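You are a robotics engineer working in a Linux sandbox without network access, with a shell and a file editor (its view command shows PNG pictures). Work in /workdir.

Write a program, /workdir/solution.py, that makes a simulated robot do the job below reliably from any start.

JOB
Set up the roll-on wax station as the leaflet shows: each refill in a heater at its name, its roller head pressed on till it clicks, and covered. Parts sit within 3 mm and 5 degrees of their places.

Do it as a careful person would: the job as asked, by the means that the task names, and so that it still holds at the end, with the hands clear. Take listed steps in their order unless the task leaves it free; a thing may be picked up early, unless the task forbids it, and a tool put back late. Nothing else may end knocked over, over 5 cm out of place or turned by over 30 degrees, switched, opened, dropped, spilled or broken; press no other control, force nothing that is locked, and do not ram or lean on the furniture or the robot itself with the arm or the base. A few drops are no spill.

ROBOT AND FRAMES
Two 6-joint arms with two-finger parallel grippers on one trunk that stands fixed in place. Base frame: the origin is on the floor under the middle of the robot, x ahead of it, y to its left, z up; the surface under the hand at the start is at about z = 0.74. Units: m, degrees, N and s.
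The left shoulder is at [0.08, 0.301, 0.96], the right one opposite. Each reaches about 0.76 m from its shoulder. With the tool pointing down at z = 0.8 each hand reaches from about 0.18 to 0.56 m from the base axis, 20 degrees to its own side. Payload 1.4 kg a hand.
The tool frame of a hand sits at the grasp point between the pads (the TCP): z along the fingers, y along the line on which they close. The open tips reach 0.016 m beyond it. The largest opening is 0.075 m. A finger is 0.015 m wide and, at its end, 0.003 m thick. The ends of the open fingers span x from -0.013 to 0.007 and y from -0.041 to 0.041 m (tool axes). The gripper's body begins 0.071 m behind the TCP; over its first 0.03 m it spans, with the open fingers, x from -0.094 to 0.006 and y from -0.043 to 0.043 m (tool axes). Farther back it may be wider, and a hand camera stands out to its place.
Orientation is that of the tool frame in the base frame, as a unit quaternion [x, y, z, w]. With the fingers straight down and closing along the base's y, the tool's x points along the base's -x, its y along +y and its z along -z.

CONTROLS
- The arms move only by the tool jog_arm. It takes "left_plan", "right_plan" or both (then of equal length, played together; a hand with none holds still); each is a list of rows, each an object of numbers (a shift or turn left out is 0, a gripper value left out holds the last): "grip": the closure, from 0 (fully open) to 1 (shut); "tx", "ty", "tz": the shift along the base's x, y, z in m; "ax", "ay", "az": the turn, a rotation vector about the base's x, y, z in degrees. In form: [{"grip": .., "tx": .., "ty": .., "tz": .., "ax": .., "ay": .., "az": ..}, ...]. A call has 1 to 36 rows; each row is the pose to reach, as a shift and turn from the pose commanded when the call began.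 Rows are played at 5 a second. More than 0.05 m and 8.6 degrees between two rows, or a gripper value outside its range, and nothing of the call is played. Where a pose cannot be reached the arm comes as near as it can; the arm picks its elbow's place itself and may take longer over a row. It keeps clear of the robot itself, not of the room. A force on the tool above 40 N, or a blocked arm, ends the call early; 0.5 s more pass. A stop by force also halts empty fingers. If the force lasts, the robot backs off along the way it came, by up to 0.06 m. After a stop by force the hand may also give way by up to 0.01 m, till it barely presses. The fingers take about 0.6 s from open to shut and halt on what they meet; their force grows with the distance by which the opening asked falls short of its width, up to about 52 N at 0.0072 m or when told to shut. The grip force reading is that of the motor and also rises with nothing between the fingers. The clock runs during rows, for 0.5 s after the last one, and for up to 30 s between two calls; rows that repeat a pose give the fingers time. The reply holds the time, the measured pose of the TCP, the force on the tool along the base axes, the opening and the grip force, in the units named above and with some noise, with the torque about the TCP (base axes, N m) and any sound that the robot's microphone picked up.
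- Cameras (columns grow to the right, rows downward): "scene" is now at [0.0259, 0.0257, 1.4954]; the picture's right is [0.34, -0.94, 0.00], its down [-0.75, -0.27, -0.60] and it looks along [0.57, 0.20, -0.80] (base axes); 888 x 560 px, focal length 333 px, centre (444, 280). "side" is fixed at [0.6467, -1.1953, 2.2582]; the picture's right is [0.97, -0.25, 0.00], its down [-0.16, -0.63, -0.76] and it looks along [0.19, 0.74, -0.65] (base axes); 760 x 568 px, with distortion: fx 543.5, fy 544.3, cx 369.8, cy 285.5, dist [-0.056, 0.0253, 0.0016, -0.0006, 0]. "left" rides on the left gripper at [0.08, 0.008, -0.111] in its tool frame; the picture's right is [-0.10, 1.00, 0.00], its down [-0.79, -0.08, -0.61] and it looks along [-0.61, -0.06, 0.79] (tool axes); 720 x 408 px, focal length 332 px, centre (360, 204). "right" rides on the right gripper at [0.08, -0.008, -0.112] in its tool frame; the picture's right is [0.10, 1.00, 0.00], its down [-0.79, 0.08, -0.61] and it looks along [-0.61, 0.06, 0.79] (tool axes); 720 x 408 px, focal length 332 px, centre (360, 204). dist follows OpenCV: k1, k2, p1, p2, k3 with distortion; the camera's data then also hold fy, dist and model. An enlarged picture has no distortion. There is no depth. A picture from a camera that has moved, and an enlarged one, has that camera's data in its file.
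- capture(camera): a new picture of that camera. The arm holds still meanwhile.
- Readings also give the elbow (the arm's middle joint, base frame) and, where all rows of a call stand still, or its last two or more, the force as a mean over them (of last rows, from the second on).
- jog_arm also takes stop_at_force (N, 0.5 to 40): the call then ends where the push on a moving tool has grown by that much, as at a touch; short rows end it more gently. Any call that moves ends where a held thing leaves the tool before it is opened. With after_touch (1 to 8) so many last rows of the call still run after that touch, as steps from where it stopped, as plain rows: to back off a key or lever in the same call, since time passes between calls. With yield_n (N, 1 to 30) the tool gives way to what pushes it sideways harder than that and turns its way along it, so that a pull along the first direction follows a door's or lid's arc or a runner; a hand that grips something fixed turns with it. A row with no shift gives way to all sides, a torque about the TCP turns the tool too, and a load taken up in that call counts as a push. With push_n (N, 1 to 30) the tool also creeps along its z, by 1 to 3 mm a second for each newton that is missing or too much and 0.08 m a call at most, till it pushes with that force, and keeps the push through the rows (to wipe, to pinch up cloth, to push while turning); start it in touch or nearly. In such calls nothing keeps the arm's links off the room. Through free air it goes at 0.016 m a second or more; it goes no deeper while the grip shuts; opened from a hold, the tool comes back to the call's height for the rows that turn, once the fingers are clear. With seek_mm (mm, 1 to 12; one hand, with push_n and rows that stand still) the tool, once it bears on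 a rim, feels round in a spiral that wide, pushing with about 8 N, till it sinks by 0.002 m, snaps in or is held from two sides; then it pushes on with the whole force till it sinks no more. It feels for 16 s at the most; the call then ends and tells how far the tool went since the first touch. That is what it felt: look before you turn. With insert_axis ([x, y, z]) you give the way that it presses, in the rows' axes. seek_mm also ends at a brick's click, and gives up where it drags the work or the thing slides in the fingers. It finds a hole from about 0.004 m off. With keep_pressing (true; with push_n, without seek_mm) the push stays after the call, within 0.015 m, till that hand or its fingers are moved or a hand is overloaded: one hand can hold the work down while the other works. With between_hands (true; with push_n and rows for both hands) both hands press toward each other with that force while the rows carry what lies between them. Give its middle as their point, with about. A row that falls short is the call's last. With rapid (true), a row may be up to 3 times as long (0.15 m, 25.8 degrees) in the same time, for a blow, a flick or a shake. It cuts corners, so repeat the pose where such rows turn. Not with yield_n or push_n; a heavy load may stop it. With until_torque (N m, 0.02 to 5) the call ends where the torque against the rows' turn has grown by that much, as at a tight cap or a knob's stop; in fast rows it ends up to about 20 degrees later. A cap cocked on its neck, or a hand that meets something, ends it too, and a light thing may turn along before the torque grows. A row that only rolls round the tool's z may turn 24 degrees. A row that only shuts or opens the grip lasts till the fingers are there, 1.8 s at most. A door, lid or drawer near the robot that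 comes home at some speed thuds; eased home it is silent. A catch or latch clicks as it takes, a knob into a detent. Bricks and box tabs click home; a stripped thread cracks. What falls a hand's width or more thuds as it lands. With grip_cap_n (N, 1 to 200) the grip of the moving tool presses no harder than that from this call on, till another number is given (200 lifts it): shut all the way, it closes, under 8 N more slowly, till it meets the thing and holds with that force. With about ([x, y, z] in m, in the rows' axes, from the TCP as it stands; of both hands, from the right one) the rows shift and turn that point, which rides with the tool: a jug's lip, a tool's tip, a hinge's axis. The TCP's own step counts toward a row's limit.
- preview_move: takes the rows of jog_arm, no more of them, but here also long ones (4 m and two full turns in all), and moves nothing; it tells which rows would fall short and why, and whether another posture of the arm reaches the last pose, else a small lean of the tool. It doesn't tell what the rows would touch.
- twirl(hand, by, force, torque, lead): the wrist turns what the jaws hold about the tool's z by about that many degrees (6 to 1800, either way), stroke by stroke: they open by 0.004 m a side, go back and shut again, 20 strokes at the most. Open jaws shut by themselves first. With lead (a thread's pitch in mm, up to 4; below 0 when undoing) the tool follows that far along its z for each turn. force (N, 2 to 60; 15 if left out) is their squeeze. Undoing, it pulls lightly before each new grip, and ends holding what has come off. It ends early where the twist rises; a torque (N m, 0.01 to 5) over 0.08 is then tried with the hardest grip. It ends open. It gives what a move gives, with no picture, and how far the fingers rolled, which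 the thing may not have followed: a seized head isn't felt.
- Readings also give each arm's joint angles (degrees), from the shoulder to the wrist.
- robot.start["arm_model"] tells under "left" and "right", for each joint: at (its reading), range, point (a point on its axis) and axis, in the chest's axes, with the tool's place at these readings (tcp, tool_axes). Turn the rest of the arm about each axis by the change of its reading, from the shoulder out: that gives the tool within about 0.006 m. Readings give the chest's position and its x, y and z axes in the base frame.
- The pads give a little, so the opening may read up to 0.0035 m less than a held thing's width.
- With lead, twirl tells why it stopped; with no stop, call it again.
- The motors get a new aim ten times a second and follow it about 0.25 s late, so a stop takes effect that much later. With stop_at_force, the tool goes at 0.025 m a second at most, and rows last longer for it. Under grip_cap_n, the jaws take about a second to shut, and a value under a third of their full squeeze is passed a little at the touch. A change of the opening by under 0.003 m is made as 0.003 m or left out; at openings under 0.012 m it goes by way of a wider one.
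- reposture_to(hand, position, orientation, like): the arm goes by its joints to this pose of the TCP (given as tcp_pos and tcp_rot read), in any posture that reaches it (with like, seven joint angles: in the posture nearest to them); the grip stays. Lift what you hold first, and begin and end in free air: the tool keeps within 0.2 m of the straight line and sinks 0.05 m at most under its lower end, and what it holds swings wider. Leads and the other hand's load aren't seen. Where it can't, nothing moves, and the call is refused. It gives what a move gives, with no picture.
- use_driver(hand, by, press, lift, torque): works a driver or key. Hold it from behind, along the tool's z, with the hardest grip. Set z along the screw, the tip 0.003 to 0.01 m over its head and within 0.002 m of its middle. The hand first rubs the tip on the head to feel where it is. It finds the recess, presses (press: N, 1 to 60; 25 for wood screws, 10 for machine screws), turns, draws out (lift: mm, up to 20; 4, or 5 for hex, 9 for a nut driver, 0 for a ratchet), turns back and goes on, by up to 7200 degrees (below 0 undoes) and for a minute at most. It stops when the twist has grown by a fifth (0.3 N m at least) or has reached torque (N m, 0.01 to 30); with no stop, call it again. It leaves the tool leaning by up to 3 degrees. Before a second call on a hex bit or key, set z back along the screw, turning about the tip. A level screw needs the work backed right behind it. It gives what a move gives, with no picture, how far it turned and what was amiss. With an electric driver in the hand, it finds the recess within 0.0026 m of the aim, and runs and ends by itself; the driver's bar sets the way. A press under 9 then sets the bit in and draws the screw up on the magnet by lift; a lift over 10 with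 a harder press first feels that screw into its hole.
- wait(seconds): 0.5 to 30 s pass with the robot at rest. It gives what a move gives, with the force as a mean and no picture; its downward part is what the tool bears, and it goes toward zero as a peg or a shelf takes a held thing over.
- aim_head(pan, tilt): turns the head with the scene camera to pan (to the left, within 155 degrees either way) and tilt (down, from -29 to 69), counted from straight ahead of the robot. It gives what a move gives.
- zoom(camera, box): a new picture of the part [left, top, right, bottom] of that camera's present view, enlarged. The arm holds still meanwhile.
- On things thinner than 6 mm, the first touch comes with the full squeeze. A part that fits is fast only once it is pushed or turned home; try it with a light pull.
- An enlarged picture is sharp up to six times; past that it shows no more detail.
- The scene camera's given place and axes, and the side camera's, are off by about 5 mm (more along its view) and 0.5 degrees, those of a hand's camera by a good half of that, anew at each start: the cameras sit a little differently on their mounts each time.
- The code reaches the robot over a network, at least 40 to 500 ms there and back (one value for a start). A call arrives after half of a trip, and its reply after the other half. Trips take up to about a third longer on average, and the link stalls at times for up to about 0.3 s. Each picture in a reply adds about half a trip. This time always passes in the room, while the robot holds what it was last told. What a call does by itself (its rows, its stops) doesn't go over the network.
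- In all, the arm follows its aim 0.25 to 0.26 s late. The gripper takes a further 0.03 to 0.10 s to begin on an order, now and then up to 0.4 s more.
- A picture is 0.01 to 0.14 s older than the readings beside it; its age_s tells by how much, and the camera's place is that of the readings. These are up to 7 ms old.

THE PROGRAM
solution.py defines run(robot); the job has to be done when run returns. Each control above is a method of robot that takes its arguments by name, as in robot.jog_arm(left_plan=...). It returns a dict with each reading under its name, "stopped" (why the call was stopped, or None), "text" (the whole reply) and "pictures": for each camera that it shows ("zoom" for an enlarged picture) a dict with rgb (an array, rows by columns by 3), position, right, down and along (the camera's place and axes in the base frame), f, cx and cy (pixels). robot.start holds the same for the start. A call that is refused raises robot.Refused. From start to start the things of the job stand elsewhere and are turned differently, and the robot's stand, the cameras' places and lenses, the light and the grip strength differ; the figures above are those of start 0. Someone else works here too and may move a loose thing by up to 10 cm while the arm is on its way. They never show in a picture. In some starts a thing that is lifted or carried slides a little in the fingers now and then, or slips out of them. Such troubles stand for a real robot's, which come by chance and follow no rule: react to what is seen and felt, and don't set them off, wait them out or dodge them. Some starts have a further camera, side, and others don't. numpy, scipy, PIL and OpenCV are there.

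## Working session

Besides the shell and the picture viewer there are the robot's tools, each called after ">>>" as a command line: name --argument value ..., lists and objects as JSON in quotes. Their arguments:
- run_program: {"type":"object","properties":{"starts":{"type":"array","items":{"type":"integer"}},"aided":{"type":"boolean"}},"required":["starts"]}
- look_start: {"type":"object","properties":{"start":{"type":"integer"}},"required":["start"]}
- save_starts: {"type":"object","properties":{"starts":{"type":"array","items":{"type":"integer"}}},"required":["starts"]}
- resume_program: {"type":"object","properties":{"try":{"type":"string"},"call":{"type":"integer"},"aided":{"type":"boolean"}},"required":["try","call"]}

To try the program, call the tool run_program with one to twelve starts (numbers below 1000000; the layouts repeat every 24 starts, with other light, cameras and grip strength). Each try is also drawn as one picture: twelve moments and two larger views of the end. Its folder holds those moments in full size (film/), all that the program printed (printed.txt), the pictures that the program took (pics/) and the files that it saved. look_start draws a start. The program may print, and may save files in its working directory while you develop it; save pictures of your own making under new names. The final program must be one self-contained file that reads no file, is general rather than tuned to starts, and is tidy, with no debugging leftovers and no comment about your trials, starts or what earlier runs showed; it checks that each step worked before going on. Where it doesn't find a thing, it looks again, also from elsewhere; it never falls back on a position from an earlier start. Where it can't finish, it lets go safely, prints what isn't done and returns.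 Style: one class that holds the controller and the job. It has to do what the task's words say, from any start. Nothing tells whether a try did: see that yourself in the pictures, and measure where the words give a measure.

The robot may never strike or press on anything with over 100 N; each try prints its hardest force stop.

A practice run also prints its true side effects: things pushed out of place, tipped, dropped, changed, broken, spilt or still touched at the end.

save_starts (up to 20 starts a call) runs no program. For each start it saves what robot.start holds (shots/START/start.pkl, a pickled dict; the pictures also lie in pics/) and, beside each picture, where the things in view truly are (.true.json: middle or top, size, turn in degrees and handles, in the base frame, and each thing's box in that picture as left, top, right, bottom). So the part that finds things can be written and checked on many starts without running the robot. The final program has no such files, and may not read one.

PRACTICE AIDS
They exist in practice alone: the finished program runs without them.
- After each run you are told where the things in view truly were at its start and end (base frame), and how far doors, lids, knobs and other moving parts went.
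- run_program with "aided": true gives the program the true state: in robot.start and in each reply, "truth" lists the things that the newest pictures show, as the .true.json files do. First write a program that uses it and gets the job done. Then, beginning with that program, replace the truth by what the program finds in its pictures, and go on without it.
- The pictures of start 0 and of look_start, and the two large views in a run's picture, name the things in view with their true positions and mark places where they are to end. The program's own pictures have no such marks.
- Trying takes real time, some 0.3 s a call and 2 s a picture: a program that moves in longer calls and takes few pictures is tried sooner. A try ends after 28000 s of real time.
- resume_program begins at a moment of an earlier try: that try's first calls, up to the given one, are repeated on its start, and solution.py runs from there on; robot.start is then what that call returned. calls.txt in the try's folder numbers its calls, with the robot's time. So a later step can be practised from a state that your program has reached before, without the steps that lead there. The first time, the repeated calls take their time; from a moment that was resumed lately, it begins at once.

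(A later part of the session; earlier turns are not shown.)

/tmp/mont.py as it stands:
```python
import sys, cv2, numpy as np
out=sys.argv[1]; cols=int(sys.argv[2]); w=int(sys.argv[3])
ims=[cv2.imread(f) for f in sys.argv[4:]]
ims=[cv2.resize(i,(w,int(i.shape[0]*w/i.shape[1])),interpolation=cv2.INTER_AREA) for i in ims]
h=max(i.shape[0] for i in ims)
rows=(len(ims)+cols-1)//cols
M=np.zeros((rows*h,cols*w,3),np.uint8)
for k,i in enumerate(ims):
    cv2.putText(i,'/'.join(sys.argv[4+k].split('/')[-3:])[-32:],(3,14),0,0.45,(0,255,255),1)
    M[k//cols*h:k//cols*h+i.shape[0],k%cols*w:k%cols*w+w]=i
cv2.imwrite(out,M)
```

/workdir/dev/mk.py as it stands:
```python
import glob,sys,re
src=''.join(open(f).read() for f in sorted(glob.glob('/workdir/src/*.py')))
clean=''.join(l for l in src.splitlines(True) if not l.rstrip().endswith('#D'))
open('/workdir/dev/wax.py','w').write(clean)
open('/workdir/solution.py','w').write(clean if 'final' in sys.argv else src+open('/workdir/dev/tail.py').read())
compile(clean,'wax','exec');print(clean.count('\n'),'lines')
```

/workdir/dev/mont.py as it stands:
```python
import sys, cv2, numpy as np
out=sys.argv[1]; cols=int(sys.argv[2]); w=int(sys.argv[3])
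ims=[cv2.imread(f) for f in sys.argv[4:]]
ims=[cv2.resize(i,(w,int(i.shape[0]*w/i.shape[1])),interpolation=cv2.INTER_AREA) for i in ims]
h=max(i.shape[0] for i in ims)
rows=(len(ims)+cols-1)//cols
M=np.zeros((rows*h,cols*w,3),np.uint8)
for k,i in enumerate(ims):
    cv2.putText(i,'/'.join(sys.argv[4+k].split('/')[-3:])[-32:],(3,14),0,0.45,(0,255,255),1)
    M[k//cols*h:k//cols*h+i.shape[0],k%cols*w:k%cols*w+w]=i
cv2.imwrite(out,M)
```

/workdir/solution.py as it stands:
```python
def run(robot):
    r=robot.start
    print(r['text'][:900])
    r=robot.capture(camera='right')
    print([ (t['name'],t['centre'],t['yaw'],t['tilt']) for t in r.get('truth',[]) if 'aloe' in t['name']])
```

>>> resume_program --try "045_start12" --call 186 --aided true

```text
start 12: the program ran to its end; ended at 442 s after 1 calls; force stops 0; side effects: none; picture: runs/047_start12/film.png
truly, at the start (base frame, m): wax heater dock middle [0.513, -0.073, 0.759], turned -85.0 degrees; heater sleeve middle [0.508, 0.205, 0.798], turned -109.0 degrees; honey wax refill middle [0.587, -0.275, 0.807], turned -90.0 degrees; roller cover middle [0.554, 0.37, 0.757], turned -38.0 degrees; heater sleeve middle [0.626, 0.313, 0.798], turned -107.0 degrees; rose wax refill middle [0.587, -0.36, 0.807], turned -90.0 degrees; roller cover middle [0.405, 0.236, 0.758], turned 141.0 degrees; heater sleeve middle [0.683, 0.046, 0.785], turned 67.0 degrees; aloe wax refill middle [0.587, -0.445, 0.807], turned -90.0 degrees; roller cover middle [0.52, 0.119, 0.76], turned -16.0 degrees; wide roller head middle [0.392, -0.424, 0.751], turned 57.0 degrees; medium roller head middle [0.532, -0.333, 0.759], turned -78.0 degrees; narrow roller head middle [0.424, -0.353, 0.759], turned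 -72.0 degrees; left wax station board middle [0.532, 0.22, 0.744], turned -90.0 degrees; right wax station board middle [0.532, -0.36, 0.748], turned -90.0 degrees
truly, at the end (base frame, m): wax heater dock middle [0.51, -0.069, 0.759], turned -86.0 degrees; heater sleeve middle [0.522, -0.153, 0.804], turned 94.0 degrees; honey wax refill middle [0.587, -0.275, 0.807], turned -90.0 degrees; roller cover middle [0.554, 0.37, 0.757], turned -38.0 degrees; heater sleeve middle [0.517, -0.068, 0.804], turned -86.0 degrees; rose wax refill middle [0.587, -0.36, 0.807], turned -90.0 degrees; roller cover middle [0.405, 0.236, 0.758], turned 141.0 degrees; heater sleeve middle [0.512, 0.016, 0.804], turned 94.0 degrees; aloe wax refill middle [0.587, -0.445, 0.807], turned -90.0 degrees; roller cover middle [0.52, 0.119, 0.76], turned -16.0 degrees; wide roller head middle [0.392, -0.424, 0.751], turned 57.0 degrees; medium roller head middle [0.532, -0.333, 0.759], turned -78.0 degrees; narrow roller head middle [0.424, -0.353, 0.759], turned -72.0 degrees; right wax station board middle [0.532, -0.36, 0.748], turned -90.0 degrees; gift goods board middle [0.492, -0.37, 0.578], turned -90.0 degrees; folded spa shorts middle [0.781, -0.431, 0.599], turned 1.0 degrees
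truly, parts that move: pink mailer left front ear turns from 90 (shut) to 0 (open) degrees: -0 at the start, -0 to -0 on the way, -0 at the end; pink mailer right front ear turns from 90 (shut) to 0 (open) degrees: -0 at the start, -0 to -0 on the way, -0 at the end; pink mailer front wall turns from 90 (shut) to 0 (open) degrees: 0 at the start, 0 to 0 on the way, 0 at the end
clock: 442.0
left_tcp_pos: [0.2976, 0.4413, 1.0409]
left_tcp_rot: [0.213, 0.9, -0.086, 0.371]
left_ft_force: [1.3, 0.8, 1.6]
left_torque: [-0.01, 0.01, 0.07]
left_gripper_width: 0.0748
left_grip_force: 0.0
left_joint angles: [-48.2, -10.2, 0.0, 104.4, 71.0, 47.2, -69.1]
left_elbow: [0.042, 0.2801, 1.22]
right_tcp_pos: [0.5865, -0.4405, 0.8526]
right_tcp_rot: [0.024, 0.975, 0.013, 0.221]
right_ft_force: [2.6, -1.4, 1.2]
right_torque: [0.04, 0.04, 0.01]
right_gripper_width: 0.0669
right_grip_force: 0.1
right_joint angles: [-16.4, 54.1, 0.0, 55.6, 45.9, 82.2, -11.8]
right_elbow: [0.2842, -0.3662, 1.115]
right joints allow a turn about the tool's z of: [130.0, -100.0]
chest position: [0.0, -0.0001, 0.9601]
chest axes: [[1.0, 0.0, 0.0], [0.0, 1.0, 0.0], [0.0, 0.0, 1.0]]
[('aloe wax refill', [0.587, -0.445, 0.807], -90.0, 0)]
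```

>>> resume_program --try "045_start12" --call 188 --aided true

```text
start 12: the program ran to its end; ended at 446 s after 1 calls; force stops 0; side effects: wax refill2 is still touched; picture: runs/048_start12/film.png
truly, at the start (base frame, m): wax heater dock middle [0.513, -0.073, 0.759], turned -85.0 degrees; heater sleeve middle [0.508, 0.205, 0.798], turned -109.0 degrees; honey wax refill middle [0.587, -0.275, 0.807], turned -90.0 degrees; roller cover middle [0.554, 0.37, 0.757], turned -38.0 degrees; heater sleeve middle [0.626, 0.313, 0.798], turned -107.0 degrees; rose wax refill middle [0.587, -0.36, 0.807], turned -90.0 degrees; roller cover middle [0.405, 0.236, 0.758], turned 141.0 degrees; heater sleeve middle [0.683, 0.046, 0.785], turned 67.0 degrees; aloe wax refill middle [0.587, -0.445, 0.807], turned -90.0 degrees; roller cover middle [0.52, 0.119, 0.76], turned -16.0 degrees; wide roller head middle [0.392, -0.424, 0.751], turned 57.0 degrees; medium roller head middle [0.532, -0.333, 0.759], turned -78.0 degrees; narrow roller head middle [0.424, -0.353, 0.759], turned -72.0 degrees; left wax station board middle [0.532, 0.22, 0.744], turned -90.0 degrees; right wax station board middle [0.532, -0.36, 0.748], turned -90.0 degrees
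truly, at the end (base frame, m): wax heater dock middle [0.51, -0.069, 0.759], turned -86.0 degrees; heater sleeve middle [0.522, -0.153, 0.804], turned 94.0 degrees; honey wax refill middle [0.587, -0.275, 0.807], turned -90.0 degrees; roller cover middle [0.554, 0.37, 0.757], turned -38.0 degrees; heater sleeve middle [0.517, -0.068, 0.804], turned -86.0 degrees; rose wax refill middle [0.587, -0.36, 0.807], turned -90.0 degrees; roller cover middle [0.405, 0.236, 0.758], turned 141.0 degrees; heater sleeve middle [0.512, 0.016, 0.804], turned 94.0 degrees; aloe wax refill middle [0.586, -0.445, 0.849], turned -91.0 degrees; roller cover middle [0.52, 0.119, 0.76], turned -16.0 degrees; wide roller head middle [0.392, -0.424, 0.751], turned 57.0 degrees; medium roller head middle [0.532, -0.333, 0.759], turned -78.0 degrees; narrow roller head middle [0.424, -0.353, 0.759], turned -72.0 degrees; right wax station board middle [0.532, -0.36, 0.748], turned -90.0 degrees; gift goods board middle [0.492, -0.37, 0.578], turned -90.0 degrees; folded spa shorts middle [0.781, -0.431, 0.599], turned 1.0 degrees
clock: 445.7
left_tcp_pos: [0.2976, 0.4413, 1.0409]
left_tcp_rot: [0.213, 0.9, -0.086, 0.371]
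left_ft_force: [1.4, 0.7, 1.6]
left_torque: [0.0, 0.01, 0.07]
left_gripper_width: 0.0748
left_grip_force: 0.0
left_joint angles: [-48.2, -10.2, 0.0, 104.4, 71.0, 47.2, -69.1]
left_elbow: [0.042, 0.2801, 1.22]
right_tcp_pos: [0.5804, -0.4405, 0.8924]
right_tcp_rot: [0.027, 0.978, 0.017, 0.207]
right_ft_force: [-6.3, 1.5, -2.4]
right_torque: [-0.01, -0.01, 0.0]
right_gripper_width: 0.0487
right_grip_force: 23.1
right_joint angles: [-16.6, 54.2, 0.0, 46.0, 57.1, 82.1, -11.9]
right_elbow: [0.2842, -0.3672, 1.114]
right joints allow a turn about the tool's z of: [130.0, -100.0]
chest position: [0.0, -0.0001, 0.9601]
chest axes: [[1.0, 0.0, 0.0], [0.0, 1.0, 0.0], [0.0, 0.0, 1.0]]
[('aloe wax refill', [0.586, -0.445, 0.849], -91.0, 1)]
```

>>> resume_program --try "045_start12" --call 209 --aided true

```text
start 12: the program ran to its end; ended at 484 s after 1 calls; force stops 0; side effects: none; picture: runs/049_start12/film.png
truly, at the start (base frame, m): wax heater dock middle [0.513, -0.073, 0.759], turned -85.0 degrees; heater sleeve middle [0.508, 0.205, 0.798], turned -109.0 degrees; honey wax refill middle [0.587, -0.275, 0.807], turned -90.0 degrees; roller cover middle [0.554, 0.37, 0.757], turned -38.0 degrees; heater sleeve middle [0.626, 0.313, 0.798], turned -107.0 degrees; rose wax refill middle [0.587, -0.36, 0.807], turned -90.0 degrees; roller cover middle [0.405, 0.236, 0.758], turned 141.0 degrees; heater sleeve middle [0.683, 0.046, 0.785], turned 67.0 degrees; aloe wax refill middle [0.587, -0.445, 0.807], turned -90.0 degrees; roller cover middle [0.52, 0.119, 0.76], turned -16.0 degrees; wide roller head middle [0.392, -0.424, 0.751], turned 57.0 degrees; medium roller head middle [0.532, -0.333, 0.759], turned -78.0 degrees; narrow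 roller head middle [0.424, -0.353, 0.759], turned -72.0 degrees; left wax station board middle [0.532, 0.22, 0.744], turned -90.0 degrees; right wax station board middle [0.532, -0.36, 0.748], turned -90.0 degrees
truly, at the end (base frame, m): wax heater dock middle [0.51, -0.069, 0.759], turned -86.0 degrees; heater sleeve middle [0.522, -0.153, 0.804], turned 94.0 degrees; honey wax refill middle [0.587, -0.275, 0.807], turned -90.0 degrees; roller cover middle [0.554, 0.37, 0.757], turned -38.0 degrees; heater sleeve middle [0.517, -0.068, 0.804], turned -86.0 degrees; rose wax refill middle [0.587, -0.36, 0.807], turned -90.0 degrees; roller cover middle [0.405, 0.236, 0.758], turned 141.0 degrees; heater sleeve middle [0.512, 0.016, 0.804], turned 94.0 degrees; aloe wax refill middle [0.644, -0.445, 0.761], turned -90.0 degrees; roller cover middle [0.52, 0.119, 0.76], turned -16.0 degrees; wide roller head middle [0.392, -0.424, 0.751], turned 57.0 degrees; medium roller head middle [0.532, -0.333, 0.759], turned -78.0 degrees; narrow roller head middle [0.424, -0.353, 0.759], turned -72.0 degrees; right wax station board middle [0.532, -0.36, 0.748], turned -90.0 degrees; gift goods board middle [0.492, -0.37, 0.578], turned -90.0 degrees; folded spa shorts middle [0.781, -0.431, 0.599], turned 1.0 degrees
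clock: 483.8
left_tcp_pos: [0.2976, 0.4413, 1.0409]
left_tcp_rot: [0.213, 0.9, -0.087, 0.371]
left_ft_force: [1.1, 0.2, 1.1]
left_torque: [0.0, 0.0, 0.07]
left_gripper_width: 0.0748
left_grip_force: 0.0
left_joint angles: [-48.2, -10.2, 0.0, 104.4, 71.1, 47.2, -69.1]
left_elbow: [0.042, 0.2801, 1.22]
right_tcp_pos: [0.5844, -0.4405, 0.8967]
right_tcp_rot: [0.03, 0.976, 0.015, 0.215]
right_ft_force: [-4.9, 1.1, -0.8]
right_torque: [-0.02, -0.01, 0.01]
right_gripper_width: 0.0
right_grip_force: 15.4
right_joint angles: [-16.5, 54.2, 0.0, 45.2, 56.8, 82.2, -11.3]
right_elbow: [0.2842, -0.3662, 1.115]
right joints allow a turn about the tool's z of: [130.0, -110.0]
chest position: [0.0, -0.0001, 0.9601]
chest axes: [[1.0, 0.0, 0.0], [0.0, 1.0, 0.0], [0.0, 0.0, 1.0]]
[('aloe wax refill', [0.644, -0.445, 0.761], -90.0, 100)]
```

```bash
cd /workdir && python3 dev/mk.py final && cmp solution.py dev/bak/final_045.py && echo identical
```

```text
2001 lines
identical
```

>>> run_program --starts '[18,19,20,21,22,23]'

```text
start 18: the program ran to its end; ended at 775 s after 481 calls; force stops 0; side effects: none; picture: runs/050_start18/film.png
truly, at the start (base frame, m): wax heater dock middle [0.462, -0.018, 0.759], turned -91.0 degrees; heater sleeve middle [0.302, 0.392, 0.757], turned -103.0 degrees; honey wax refill middle [0.552, -0.243, 0.807], turned -94.0 degrees; roller cover middle [0.406, 0.298, 0.76], turned -120.0 degrees; heater sleeve middle [0.586, 0.396, 0.798], turned 126.0 degrees; rose wax refill middle [0.546, -0.328, 0.807], turned -94.0 degrees; roller cover middle [0.494, 0.259, 0.76], turned 103.0 degrees; heater sleeve middle [0.593, 0.228, 0.798], turned -162.0 degrees; aloe wax refill middle [0.503, -0.41, 0.807], turned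 93.0 degrees; roller cover middle [0.422, 0.171, 0.76], turned 173.0 degrees; wide roller head middle [0.364, -0.352, 0.756], turned 49.0 degrees; medium roller head middle [0.448, -0.235, 0.763], turned -94.0 degrees; narrow roller head middle [0.483, -0.3, 0.759], turned -90.0 degrees; left wax station board middle [0.492, 0.281, 0.744], turned -88.0 degrees; right wax station board middle [0.491, -0.324, 0.748], turned -94.0 degrees
truly, at the end (base frame, m): wax heater dock middle [0.462, -0.018, 0.759], turned -91.0 degrees; heater sleeve middle [0.466, -0.104, 0.804], turned 89.0 degrees; honey wax refill middle [0.47, 0.067, 0.825], turned -91.0 degrees; roller cover middle [0.466, -0.105, 0.902], turned -90.0 degrees; heater sleeve middle [0.469, 0.067, 0.804], turned 89.0 degrees; rose wax refill middle [0.468, -0.02, 0.825], turned -91.0 degrees; roller cover middle [0.467, -0.02, 0.902], turned 89.0 degrees; heater sleeve middle [0.467, -0.019, 0.804], turned 89.0 degrees; aloe wax refill middle [0.466, -0.105, 0.825], turned -91.0 degrees; roller cover middle [0.47, 0.067, 0.902], turned 89.0 degrees; wide roller head middle [0.47, 0.067, 0.893], turned 89.0 degrees; medium roller head middle [0.468, -0.02, 0.893], turned -91.0 degrees; narrow roller head middle [0.466, -0.105, 0.893], turned -91.0 degrees; right wax station board middle [0.491, -0.324, 0.748], turned -94.0 degrees; left wax station board middle [0.492, 0.281, 0.744], turned -88.0 degrees

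start 19: the program ran to its end; ended at 1071 s after 597 calls; force stops 0; side effects: none; picture: runs/050_start19/film.png
truly, at the start (base frame, m): wax heater dock middle [0.488, 0.04, 0.759], turned -16.0 degrees; heater sleeve middle [0.548, 0.347, 0.798], turned 14.0 degrees; honey wax refill middle [0.54, -0.191, 0.807], turned -90.0 degrees; roller cover middle [0.446, 0.417, 0.76], turned -77.0 degrees; heater sleeve middle [0.47, 0.299, 0.798], turned -64.0 degrees; rose wax refill middle [0.54, -0.276, 0.807], turned -90.0 degrees; roller cover middle [0.376, 0.32, 0.76], turned 27.0 degrees; heater sleeve middle [0.494, 0.206, 0.798], turned -67.0 degrees; aloe wax refill middle [0.539, -0.361, 0.807], turned -90.0 degrees; roller cover middle [0.397, 0.203, 0.76], turned -116.0 degrees; wide roller head middle [0.332, -0.337, 0.751], turned -64.0 degrees; medium roller head middle [0.456, -0.224, 0.759], turned 150.0 degrees; narrow roller head middle [0.436, -0.302, 0.759], turned -64.0 degrees; left wax station board middle [0.463, 0.317, 0.744], turned -89.0 degrees; right wax station board middle [0.485, -0.276, 0.748], turned -90.0 degrees
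truly, at the end (base frame, m): wax heater dock middle [0.488, 0.04, 0.759], turned -16.0 degrees; heater sleeve middle [0.572, 0.022, 0.804], turned -16.0 degrees; honey wax refill middle [0.408, 0.067, 0.825], turned -15.0 degrees; roller cover middle [0.407, 0.067, 0.902], turned -15.0 degrees; heater sleeve middle [0.408, 0.068, 0.804], turned -15.0 degrees; rose wax refill middle [0.49, 0.045, 0.825], turned -15.0 degrees; roller cover middle [0.572, 0.021, 0.902], turned -17.0 degrees; heater sleeve middle [0.49, 0.045, 0.804], turned -15.0 degrees; aloe wax refill middle [0.572, 0.022, 0.825], turned -16.0 degrees; roller cover middle [0.49, 0.046, 0.902], turned -14.0 degrees; wide roller head middle [0.408, 0.067, 0.893], turned 165.0 degrees; medium roller head middle [0.49, 0.045, 0.893], turned 166.0 degrees; narrow roller head middle [0.572, 0.022, 0.893], turned 163.0 degrees; left wax station board middle [0.463, 0.317, 0.744], turned -89.0 degrees; right wax station board middle [0.485, -0.276, 0.748], turned -90.0 degrees

start 20: the program ran to its end; ended at 922 s after 512 calls; force stops 0; side effects: none; picture: runs/050_start20/film.png
truly, at the start (base frame, m): wax heater dock middle [0.493, -0.072, 0.759], turned -12.0 degrees; heater sleeve middle [0.29, 0.323, 0.757], turned 101.0 degrees; honey wax refill middle [0.566, -0.246, 0.807], turned -93.0 degrees; roller cover middle [0.482, 0.378, 0.76], turned 153.0 degrees; heater sleeve middle [0.555, 0.317, 0.798], turned 164.0 degrees; rose wax refill middle [0.562, -0.33, 0.807], turned -93.0 degrees; roller cover middle [0.455, 0.274, 0.76], turned 34.0 degrees; heater sleeve middle [0.56, 0.182, 0.798], turned 150.0 degrees; aloe wax refill middle [0.559, -0.415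, 0.807], turned -93.0 degrees; roller cover middle [0.43, 0.176, 0.76], turned -63.0 degrees; wide roller head middle [0.489, -0.404, 0.759], turned 142.0 degrees; medium roller head middle [0.403, -0.301, 0.759], turned -86.0 degrees; narrow roller head middle [0.492, -0.327, 0.759], turned 93.0 degrees; left wax station board middle [0.476, 0.282, 0.744], turned -93.0 degrees; right wax station board middle [0.508, -0.328, 0.748], turned -93.0 degrees
truly, at the end (base frame, m): wax heater dock middle [0.493, -0.072, 0.759], turned -12.0 degrees; heater sleeve middle [0.411, -0.048, 0.804], turned 168.0 degrees; honey wax refill middle [0.41, -0.048, 0.825], turned -12.0 degrees; roller cover middle [0.41, -0.048, 0.902], turned 169.0 degrees; heater sleeve middle [0.577, -0.085, 0.804], turned 168.0 degrees; rose wax refill middle [0.495, -0.067, 0.825], turned -12.0 degrees; roller cover middle [0.494, -0.067, 0.902], turned -11.0 degrees; heater sleeve middle [0.494, -0.067, 0.804], turned 168.0 degrees; aloe wax refill middle [0.577, -0.086, 0.825], turned -12.0 degrees; roller cover middle [0.577, -0.085, 0.902], turned -12.0 degrees; wide roller head middle [0.41, -0.048, 0.893], turned 168.0 degrees; medium roller head middle [0.495, -0.067, 0.893], turned -11.0 degrees; narrow roller head middle [0.577, -0.086, 0.893], turned 168.0 degrees; right wax station board middle [0.508, -0.328, 0.748], turned -93.0 degrees; left wax station board middle [0.476, 0.282, 0.744], turned -93.0 degrees

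start 21: the program ran to its end; ended at 927 s after 431 calls; force stops 0; side effects: none; picture: runs/050_start21/film.png
truly, at the start (base frame, m): wax heater dock middle [0.454, -0.017, 0.759], turned 77.0 degrees; heater sleeve middle [0.594, 0.17, 0.798], turned 124.0 degrees; honey wax refill middle [0.559, -0.245, 0.807], turned -97.0 degrees; roller cover middle [0.489, 0.414, 0.76], turned 63.0 degrees; heater sleeve middle [0.576, 0.249, 0.798], turned 79.0 degrees; rose wax refill middle [0.55, -0.33, 0.807], turned -97.0 degrees; roller cover middle [0.494, 0.25, 0.76], turned -73.0 degrees; heater sleeve middle [0.301, 0.308, 0.757], turned -93.0 degrees; aloe wax refill middle [0.458, -0.416, 0.807], turned 61.0 degrees; roller cover middle [0.408, 0.208, 0.76], turned -93.0 degrees; wide roller head middle [0.392, -0.367, 0.759], turned -168.0 degrees; medium roller head middle [0.375, -0.225, 0.752], turned -98.0 degrees; narrow roller head middle [0.445, -0.318, 0.763], turned -97.0 degrees; left wax station board middle [0.494, 0.286, 0.744], turned -93.0 degrees; right wax station board middle [0.495, -0.323, 0.748], turned -97.0 degrees
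truly, at the end (base frame, m): wax heater dock middle [0.454, -0.017, 0.759], turned 77.0 degrees; heater sleeve middle [0.467, 0.067, 0.804], turned 76.0 degrees; honey wax refill middle [0.559, -0.245, 0.807], turned -97.0 degrees; roller cover middle [0.489, 0.414, 0.76], turned 63.0 degrees; heater sleeve middle [0.525, 0.369, 0.777], turned 66.0 degrees; rose wax refill middle [0.447, -0.014, 0.825], turned -103.0 degrees; roller cover middle [0.448, -0.014, 0.902], turned 78.0 degrees; heater sleeve middle [0.448, -0.015, 0.804], turned 77.0 degrees; aloe wax refill middle [0.466, 0.066, 0.825], turned 76.0 degrees; roller cover middle [0.466, 0.066, 0.902], turned -104.0 degrees; wide roller head middle [0.392, -0.367, 0.759], turned -167.0 degrees; medium roller head middle [0.447, -0.014, 0.893], turned 77.0 degrees; narrow roller head middle [0.466, 0.066, 0.893], turned 76.0 degrees; right wax station board middle [0.495, -0.323, 0.748], turned -97.0 degrees; left wax station board middle [0.494, 0.286, 0.744], turned -93.0 degrees
Stopped, since no grasp brings the sleeve to its place.
Not done at the honey bay: sleeve, honey refill, wide head, cover.

start 22: the program ran to its end; ended at 1120 s after 604 calls; force stops 0; side effects: none; picture: runs/050_start22/film.png
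truly, at the start (base frame, m): wax heater dock middle [0.53, -0.079, 0.759], turned 5.0 degrees; heater sleeve middle [0.544, 0.442, 0.757], turned 19.0 degrees; honey wax refill middle [0.551, -0.287, 0.807], turned -121.0 degrees; roller cover middle [0.511, 0.317, 0.76], turned -92.0 degrees; heater sleeve middle [0.663, 0.199, 0.798], turned -57.0 degrees; rose wax refill middle [0.588, -0.372, 0.807], turned -93.0 degrees; roller cover middle [0.449, 0.299, 0.76], turned 98.0 degrees; heater sleeve middle [0.483, 0.224, 0.798], turned 49.0 degrees; aloe wax refill middle [0.52, -0.466, 0.807], turned 138.0 degrees; roller cover middle [0.472, 0.136, 0.76], turned 161.0 degrees; wide roller head middle [0.396, -0.477, 0.756], turned 9.0 degrees; medium roller head middle [0.404, -0.276, 0.754], turned -176.0 degrees; narrow roller head middle [0.425, -0.328, 0.759], turned -126.0 degrees; left wax station board middle [0.557, 0.23, 0.744], turned -92.0 degrees; right wax station board middle [0.533, -0.369, 0.748], turned -93.0 degrees
truly, at the end (base frame, m): wax heater dock middle [0.529, -0.08, 0.759], turned 4.0 degrees; heater sleeve middle [0.443, -0.081, 0.804], turned -176.0 degrees; honey wax refill middle [0.443, -0.08, 0.825], turned -176.0 degrees; roller cover middle [0.442, -0.081, 0.902], turned -176.0 degrees; heater sleeve middle [0.529, -0.074, 0.804], turned 4.0 degrees; rose wax refill middle [0.53, -0.074, 0.825], turned -176.0 degrees; roller cover middle [0.615, -0.069, 0.902], turned 4.0 degrees; heater sleeve middle [0.614, -0.069, 0.804], turned 4.0 degrees; aloe wax refill middle [0.615, -0.069, 0.825], turned -176.0 degrees; roller cover middle [0.53, -0.073, 0.902], turned -176.0 degrees; wide roller head middle [0.443, -0.08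, 0.893], turned -176.0 degrees; medium roller head middle [0.53, -0.074, 0.893], turned 5.0 degrees; narrow roller head middle [0.615, -0.069, 0.893], turned 5.0 degrees; right wax station board middle [0.533, -0.369, 0.748], turned -93.0 degrees; left wax station board middle [0.557, 0.23, 0.744], turned -92.0 degrees
truly, parts that move: nail bar stool seat turns from 0 (shut) to 360 (open) degrees: 0 at the start, 0 to 0 on the way, 0 at the end

start 23: the program ran to its end; ended at 895 s after 506 calls; force stops 0; side effects: none; picture: runs/050_start23/film.png
truly, at the start (base frame, m): wax heater dock middle [0.493, 0.046, 0.759], turned -153.0 degrees; heater sleeve middle [0.609, 0.418, 0.798], turned 118.0 degrees; honey wax refill middle [0.573, -0.196, 0.807], turned -18.0 degrees; roller cover middle [0.501, 0.456, 0.758], turned -45.0 degrees; heater sleeve middle [0.646, 0.195, 0.798], turned -169.0 degrees; rose wax refill middle [0.541, -0.305, 0.807], turned 140.0 degrees; roller cover middle [0.489, 0.308, 0.76], turned -82.0 degrees; heater sleeve middle [0.423, 0.382, 0.798], turned 137.0 degrees; aloe wax refill middle [0.613, -0.323, 0.807], turned -90.0 degrees; roller cover middle [0.465, 0.24, 0.76], turned -112.0 degrees; wide roller head middle [0.436, -0.332, 0.757], turned 124.0 degrees; medium roller head middle [0.48, -0.183, 0.759], turned 86.0 degrees; narrow roller head middle [0.384, -0.197, 0.751], turned -109.0 degrees; left wax station board middle [0.539, 0.315, 0.744], turned -82.0 degrees; right wax station board middle [0.558, -0.238, 0.748], turned -90.0 degrees
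truly, at the end (base frame, m): wax heater dock middle [0.493, 0.046, 0.759], turned -153.0 degrees; heater sleeve middle [0.496, 0.042, 0.804], turned 27.0 degrees; honey wax refill middle [0.571, 0.078, 0.825], turned 26.0 degrees; roller cover middle [0.418, 0.004, 0.903], turned -154.0 degrees; heater sleeve middle [0.419, 0.003, 0.804], turned -153.0 degrees; rose wax refill middle [0.496, 0.042, 0.825], turned -153.0 degrees; roller cover middle [0.57, 0.079, 0.902], turned 26.0 degrees; heater sleeve middle [0.571, 0.079, 0.804], turned -154.0 degrees; aloe wax refill middle [0.419, 0.003, 0.825], turned 27.0 degrees; roller cover middle [0.496, 0.042, 0.902], turned -154.0 degrees; wide roller head middle [0.571, 0.078, 0.893], turned 26.0 degrees; medium roller head middle [0.496, 0.042, 0.893], turned -153.0 degrees; narrow roller head middle [0.419, 0.004, 0.894], turned 26.0 degrees; left wax station board middle [0.539, 0.315, 0.744], turned -82.0 degrees; right wax station board middle [0.558, -0.238, 0.748], turned -90.0 degrees
truly, parts that move: nail bar stool seat turns from 0 (shut) to 360 (open) degrees: 0 at the start, 0 to 0 on the way, 0 at the end
```

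View /workdir/runs/050_start21/film.png

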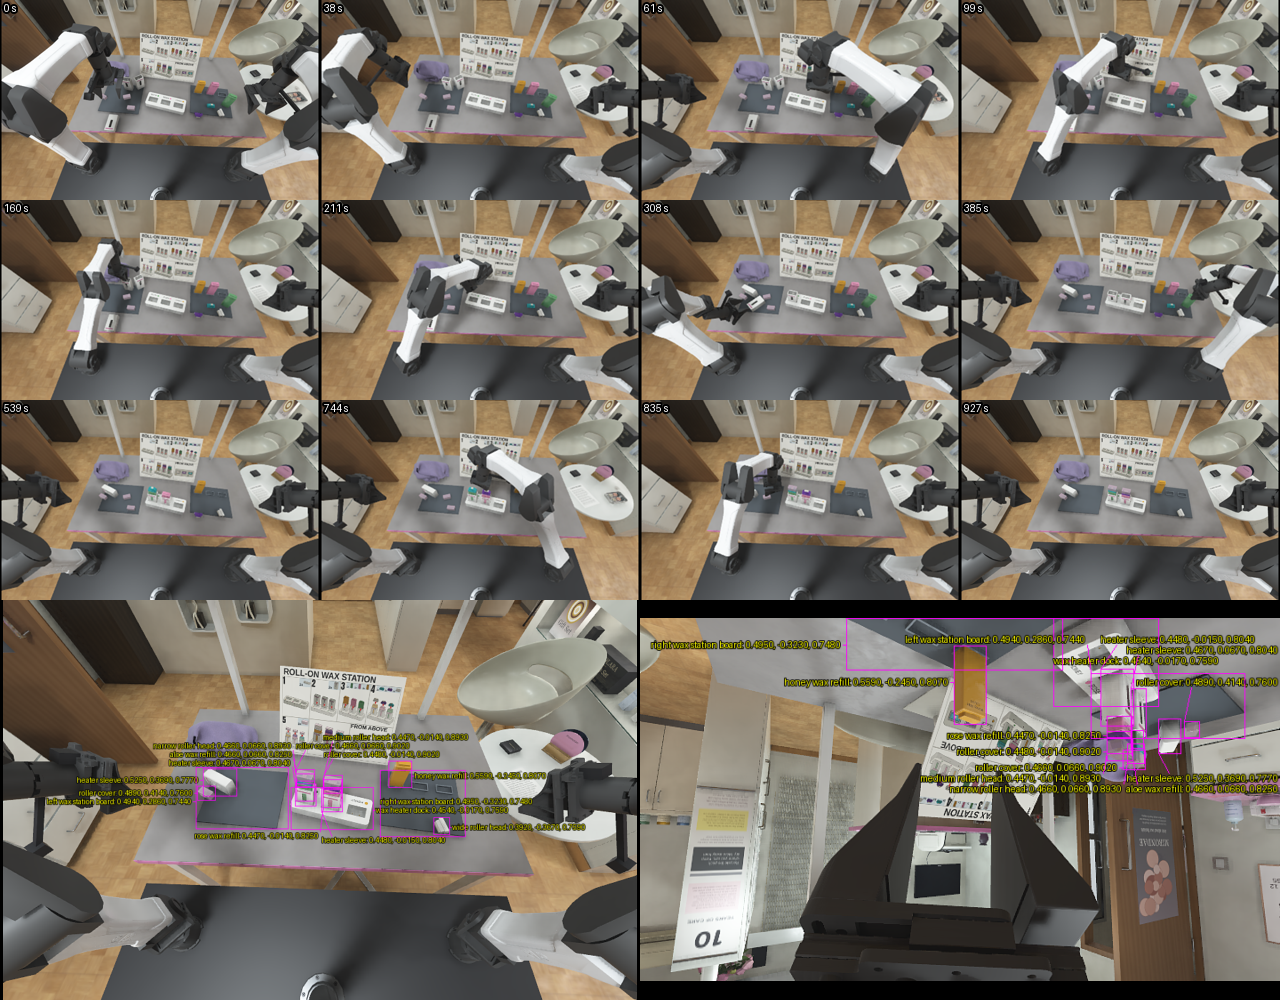

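```bash
cd /workdir; awk '$2>100 && $2<420' runs/050_start21/calls.txt | sed 's/ s / /;s/jog_arm/J/;s/capture/C/;s/zoom/Z/' | tr '\n' ';'; echo; ls runs/050_start21/pics | grep png | grep -v zoom | sed 's/.png//' | tr '\n' ' ' | cut -c1-2000
```

```text
43 101.3 Z;44 109.5 J;45 109.8 C;46 117.5 J;47 117.8 C;48 119.7 Z;49 129.5 J;50 129.8 C;51 131.5 Z;52 139.3 J;53 139.6 C;54 141.4 J;55 142.8 J;56 144.8 J;57 147.8 J;58 148.2 C;59 149.1 Z;60 160.4 J;61 160.8 C;62 167.9 J;63 168.3 C;64 174.9 J;65 176.6 J;66 190.3 J;67 190.6 C;68 197.3 J;69 198.7 J;70 200.4 J;71 203.8 J;72 204.2 C;73 205.6 Z;74 210.7 J;75 211.1 C;76 212.7 Z;77 219.9 J;78 220.3 C;79 223.4 J;80 223.8 C;81 225.3 J;82 227.0 J;83 227.3 C;84 228.8 J;85 229.8 J;86 231.0 J;87 232.1 J;88 234.3 J;89 236.2 J;90 236.6 C;91 239.9 J;92 240.2 C;93 241.0 Z;94 243.0 J;95 243.4 C;96 244.1 Z;97 245.7 J;98 246.7 J;99 253.1 J;100 253.4 C;101 254.2 Z;102 255.8 J;103 257.5 J;104 259.8 J;105 260.2 Z;106 269.0 J;107 269.3 C;108 271.8 J;109 272.2 C;110 273.6 J;111 274.7 J;112 276.4 J;113 276.8 C;114 279.2 J;115 281.3 J;116 281.7 C;117 285.1 J;118 285.5 C;119 287.4 J;120 288.7 J;121 290.2 J;122 292.1 J;123 298.4 J;124 298.8 C;125 299.8 Z;126 308.2 J;127 308.5 C;128 311.2 J;129 311.6 C;130 313.5 J;131 313.9 C;132 316.3 J;133 318.2 J;134 318.6 C;135 327.0 J;136 328.3 J;137 328.7 C;138 329.4 Z;139 331.4 J;140 331.8 C;141 332.6 Z;142 334.2 J;143 335.4 J;144 336.4 J;145 342.7 J;146 343.1 C;147 343.8 Z;148 345.6 J;149 347.3 J;150 349.1 J;151 349.5 Z;152 355.3 J;153 357.2 J;154 362.5 J;155 364.4 J;156 369.7 J;157 372.8 J;158 373.2 C;159 376.8 J;160 377.2 C;161 378.8 J;162 380.3 J;163 380.7 C;164 382.3 J;165 383.4 J;166 385.5 J;167 387.4 J;168 387.7 C;169 393.8 J;170 394.2 C;171 394.9 Z;172 397.1 J;173 397.5 C;174 398.2 Z;175 399.7 J;176 400.9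 J;177 402.0 J;178 403.0 J;179 409.4 J;180 409.7 C;181 410.4 Z;182 413.1 J;183 414.8 J;184 416.8 J;185 417.1 Z;
000_left 000_right 000_scene 000_side 006_left 009_left 012_left 021_left 034_right 036_right 048_right 053_left 058_left 062_left 065_left 069_left 073_left 079_left 083_left 085_left 091_left 097_left 100_left 104_left 107_left 110_left 118_left 120_left 123_left 129_left 137_left 139_left 143_left 146_left 149_left 155_left 159_left 161_left 163_left 166_left 170_left 173_left 179_left 193_right 195_right 198_right 204_right 206_right 209_right 217_right 224_right 226_right 228_right 234_right 236_right 239_right 246_right 259_right 261_right 265_right 268_right 271_right 274_right 280_right 289_left 291_left 304_right 306_right 312_right 317_right 319_right 326_right 329_right 331_right 334_right 340_right 342_right 349_right 352_right 357_right 361_right 364_right 366_right 369_right 372_right 375_right 378_right 384_right 390_right 392_right 411_left 414_left 417_left 422_left 424_left 427_left 433_left 440_left 442_left 445_left 448_left 450_left 453_left 459_left 465_left 473_left 
```

```bash
cd /workdir/runs/050_start21/pics && python3 ../../../dev/mont.py /tmp/m.png 4 400 058_left.png 062_left.png 065_left.png 069_left.png 073_left.png 079_left.png 083_left.png 085_left.png 091_left.png 097_left.png 100_left.png 104_left.png 107_left.png 289_left.png 291_left.png 473_left.png
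```

```text
(no output)
```

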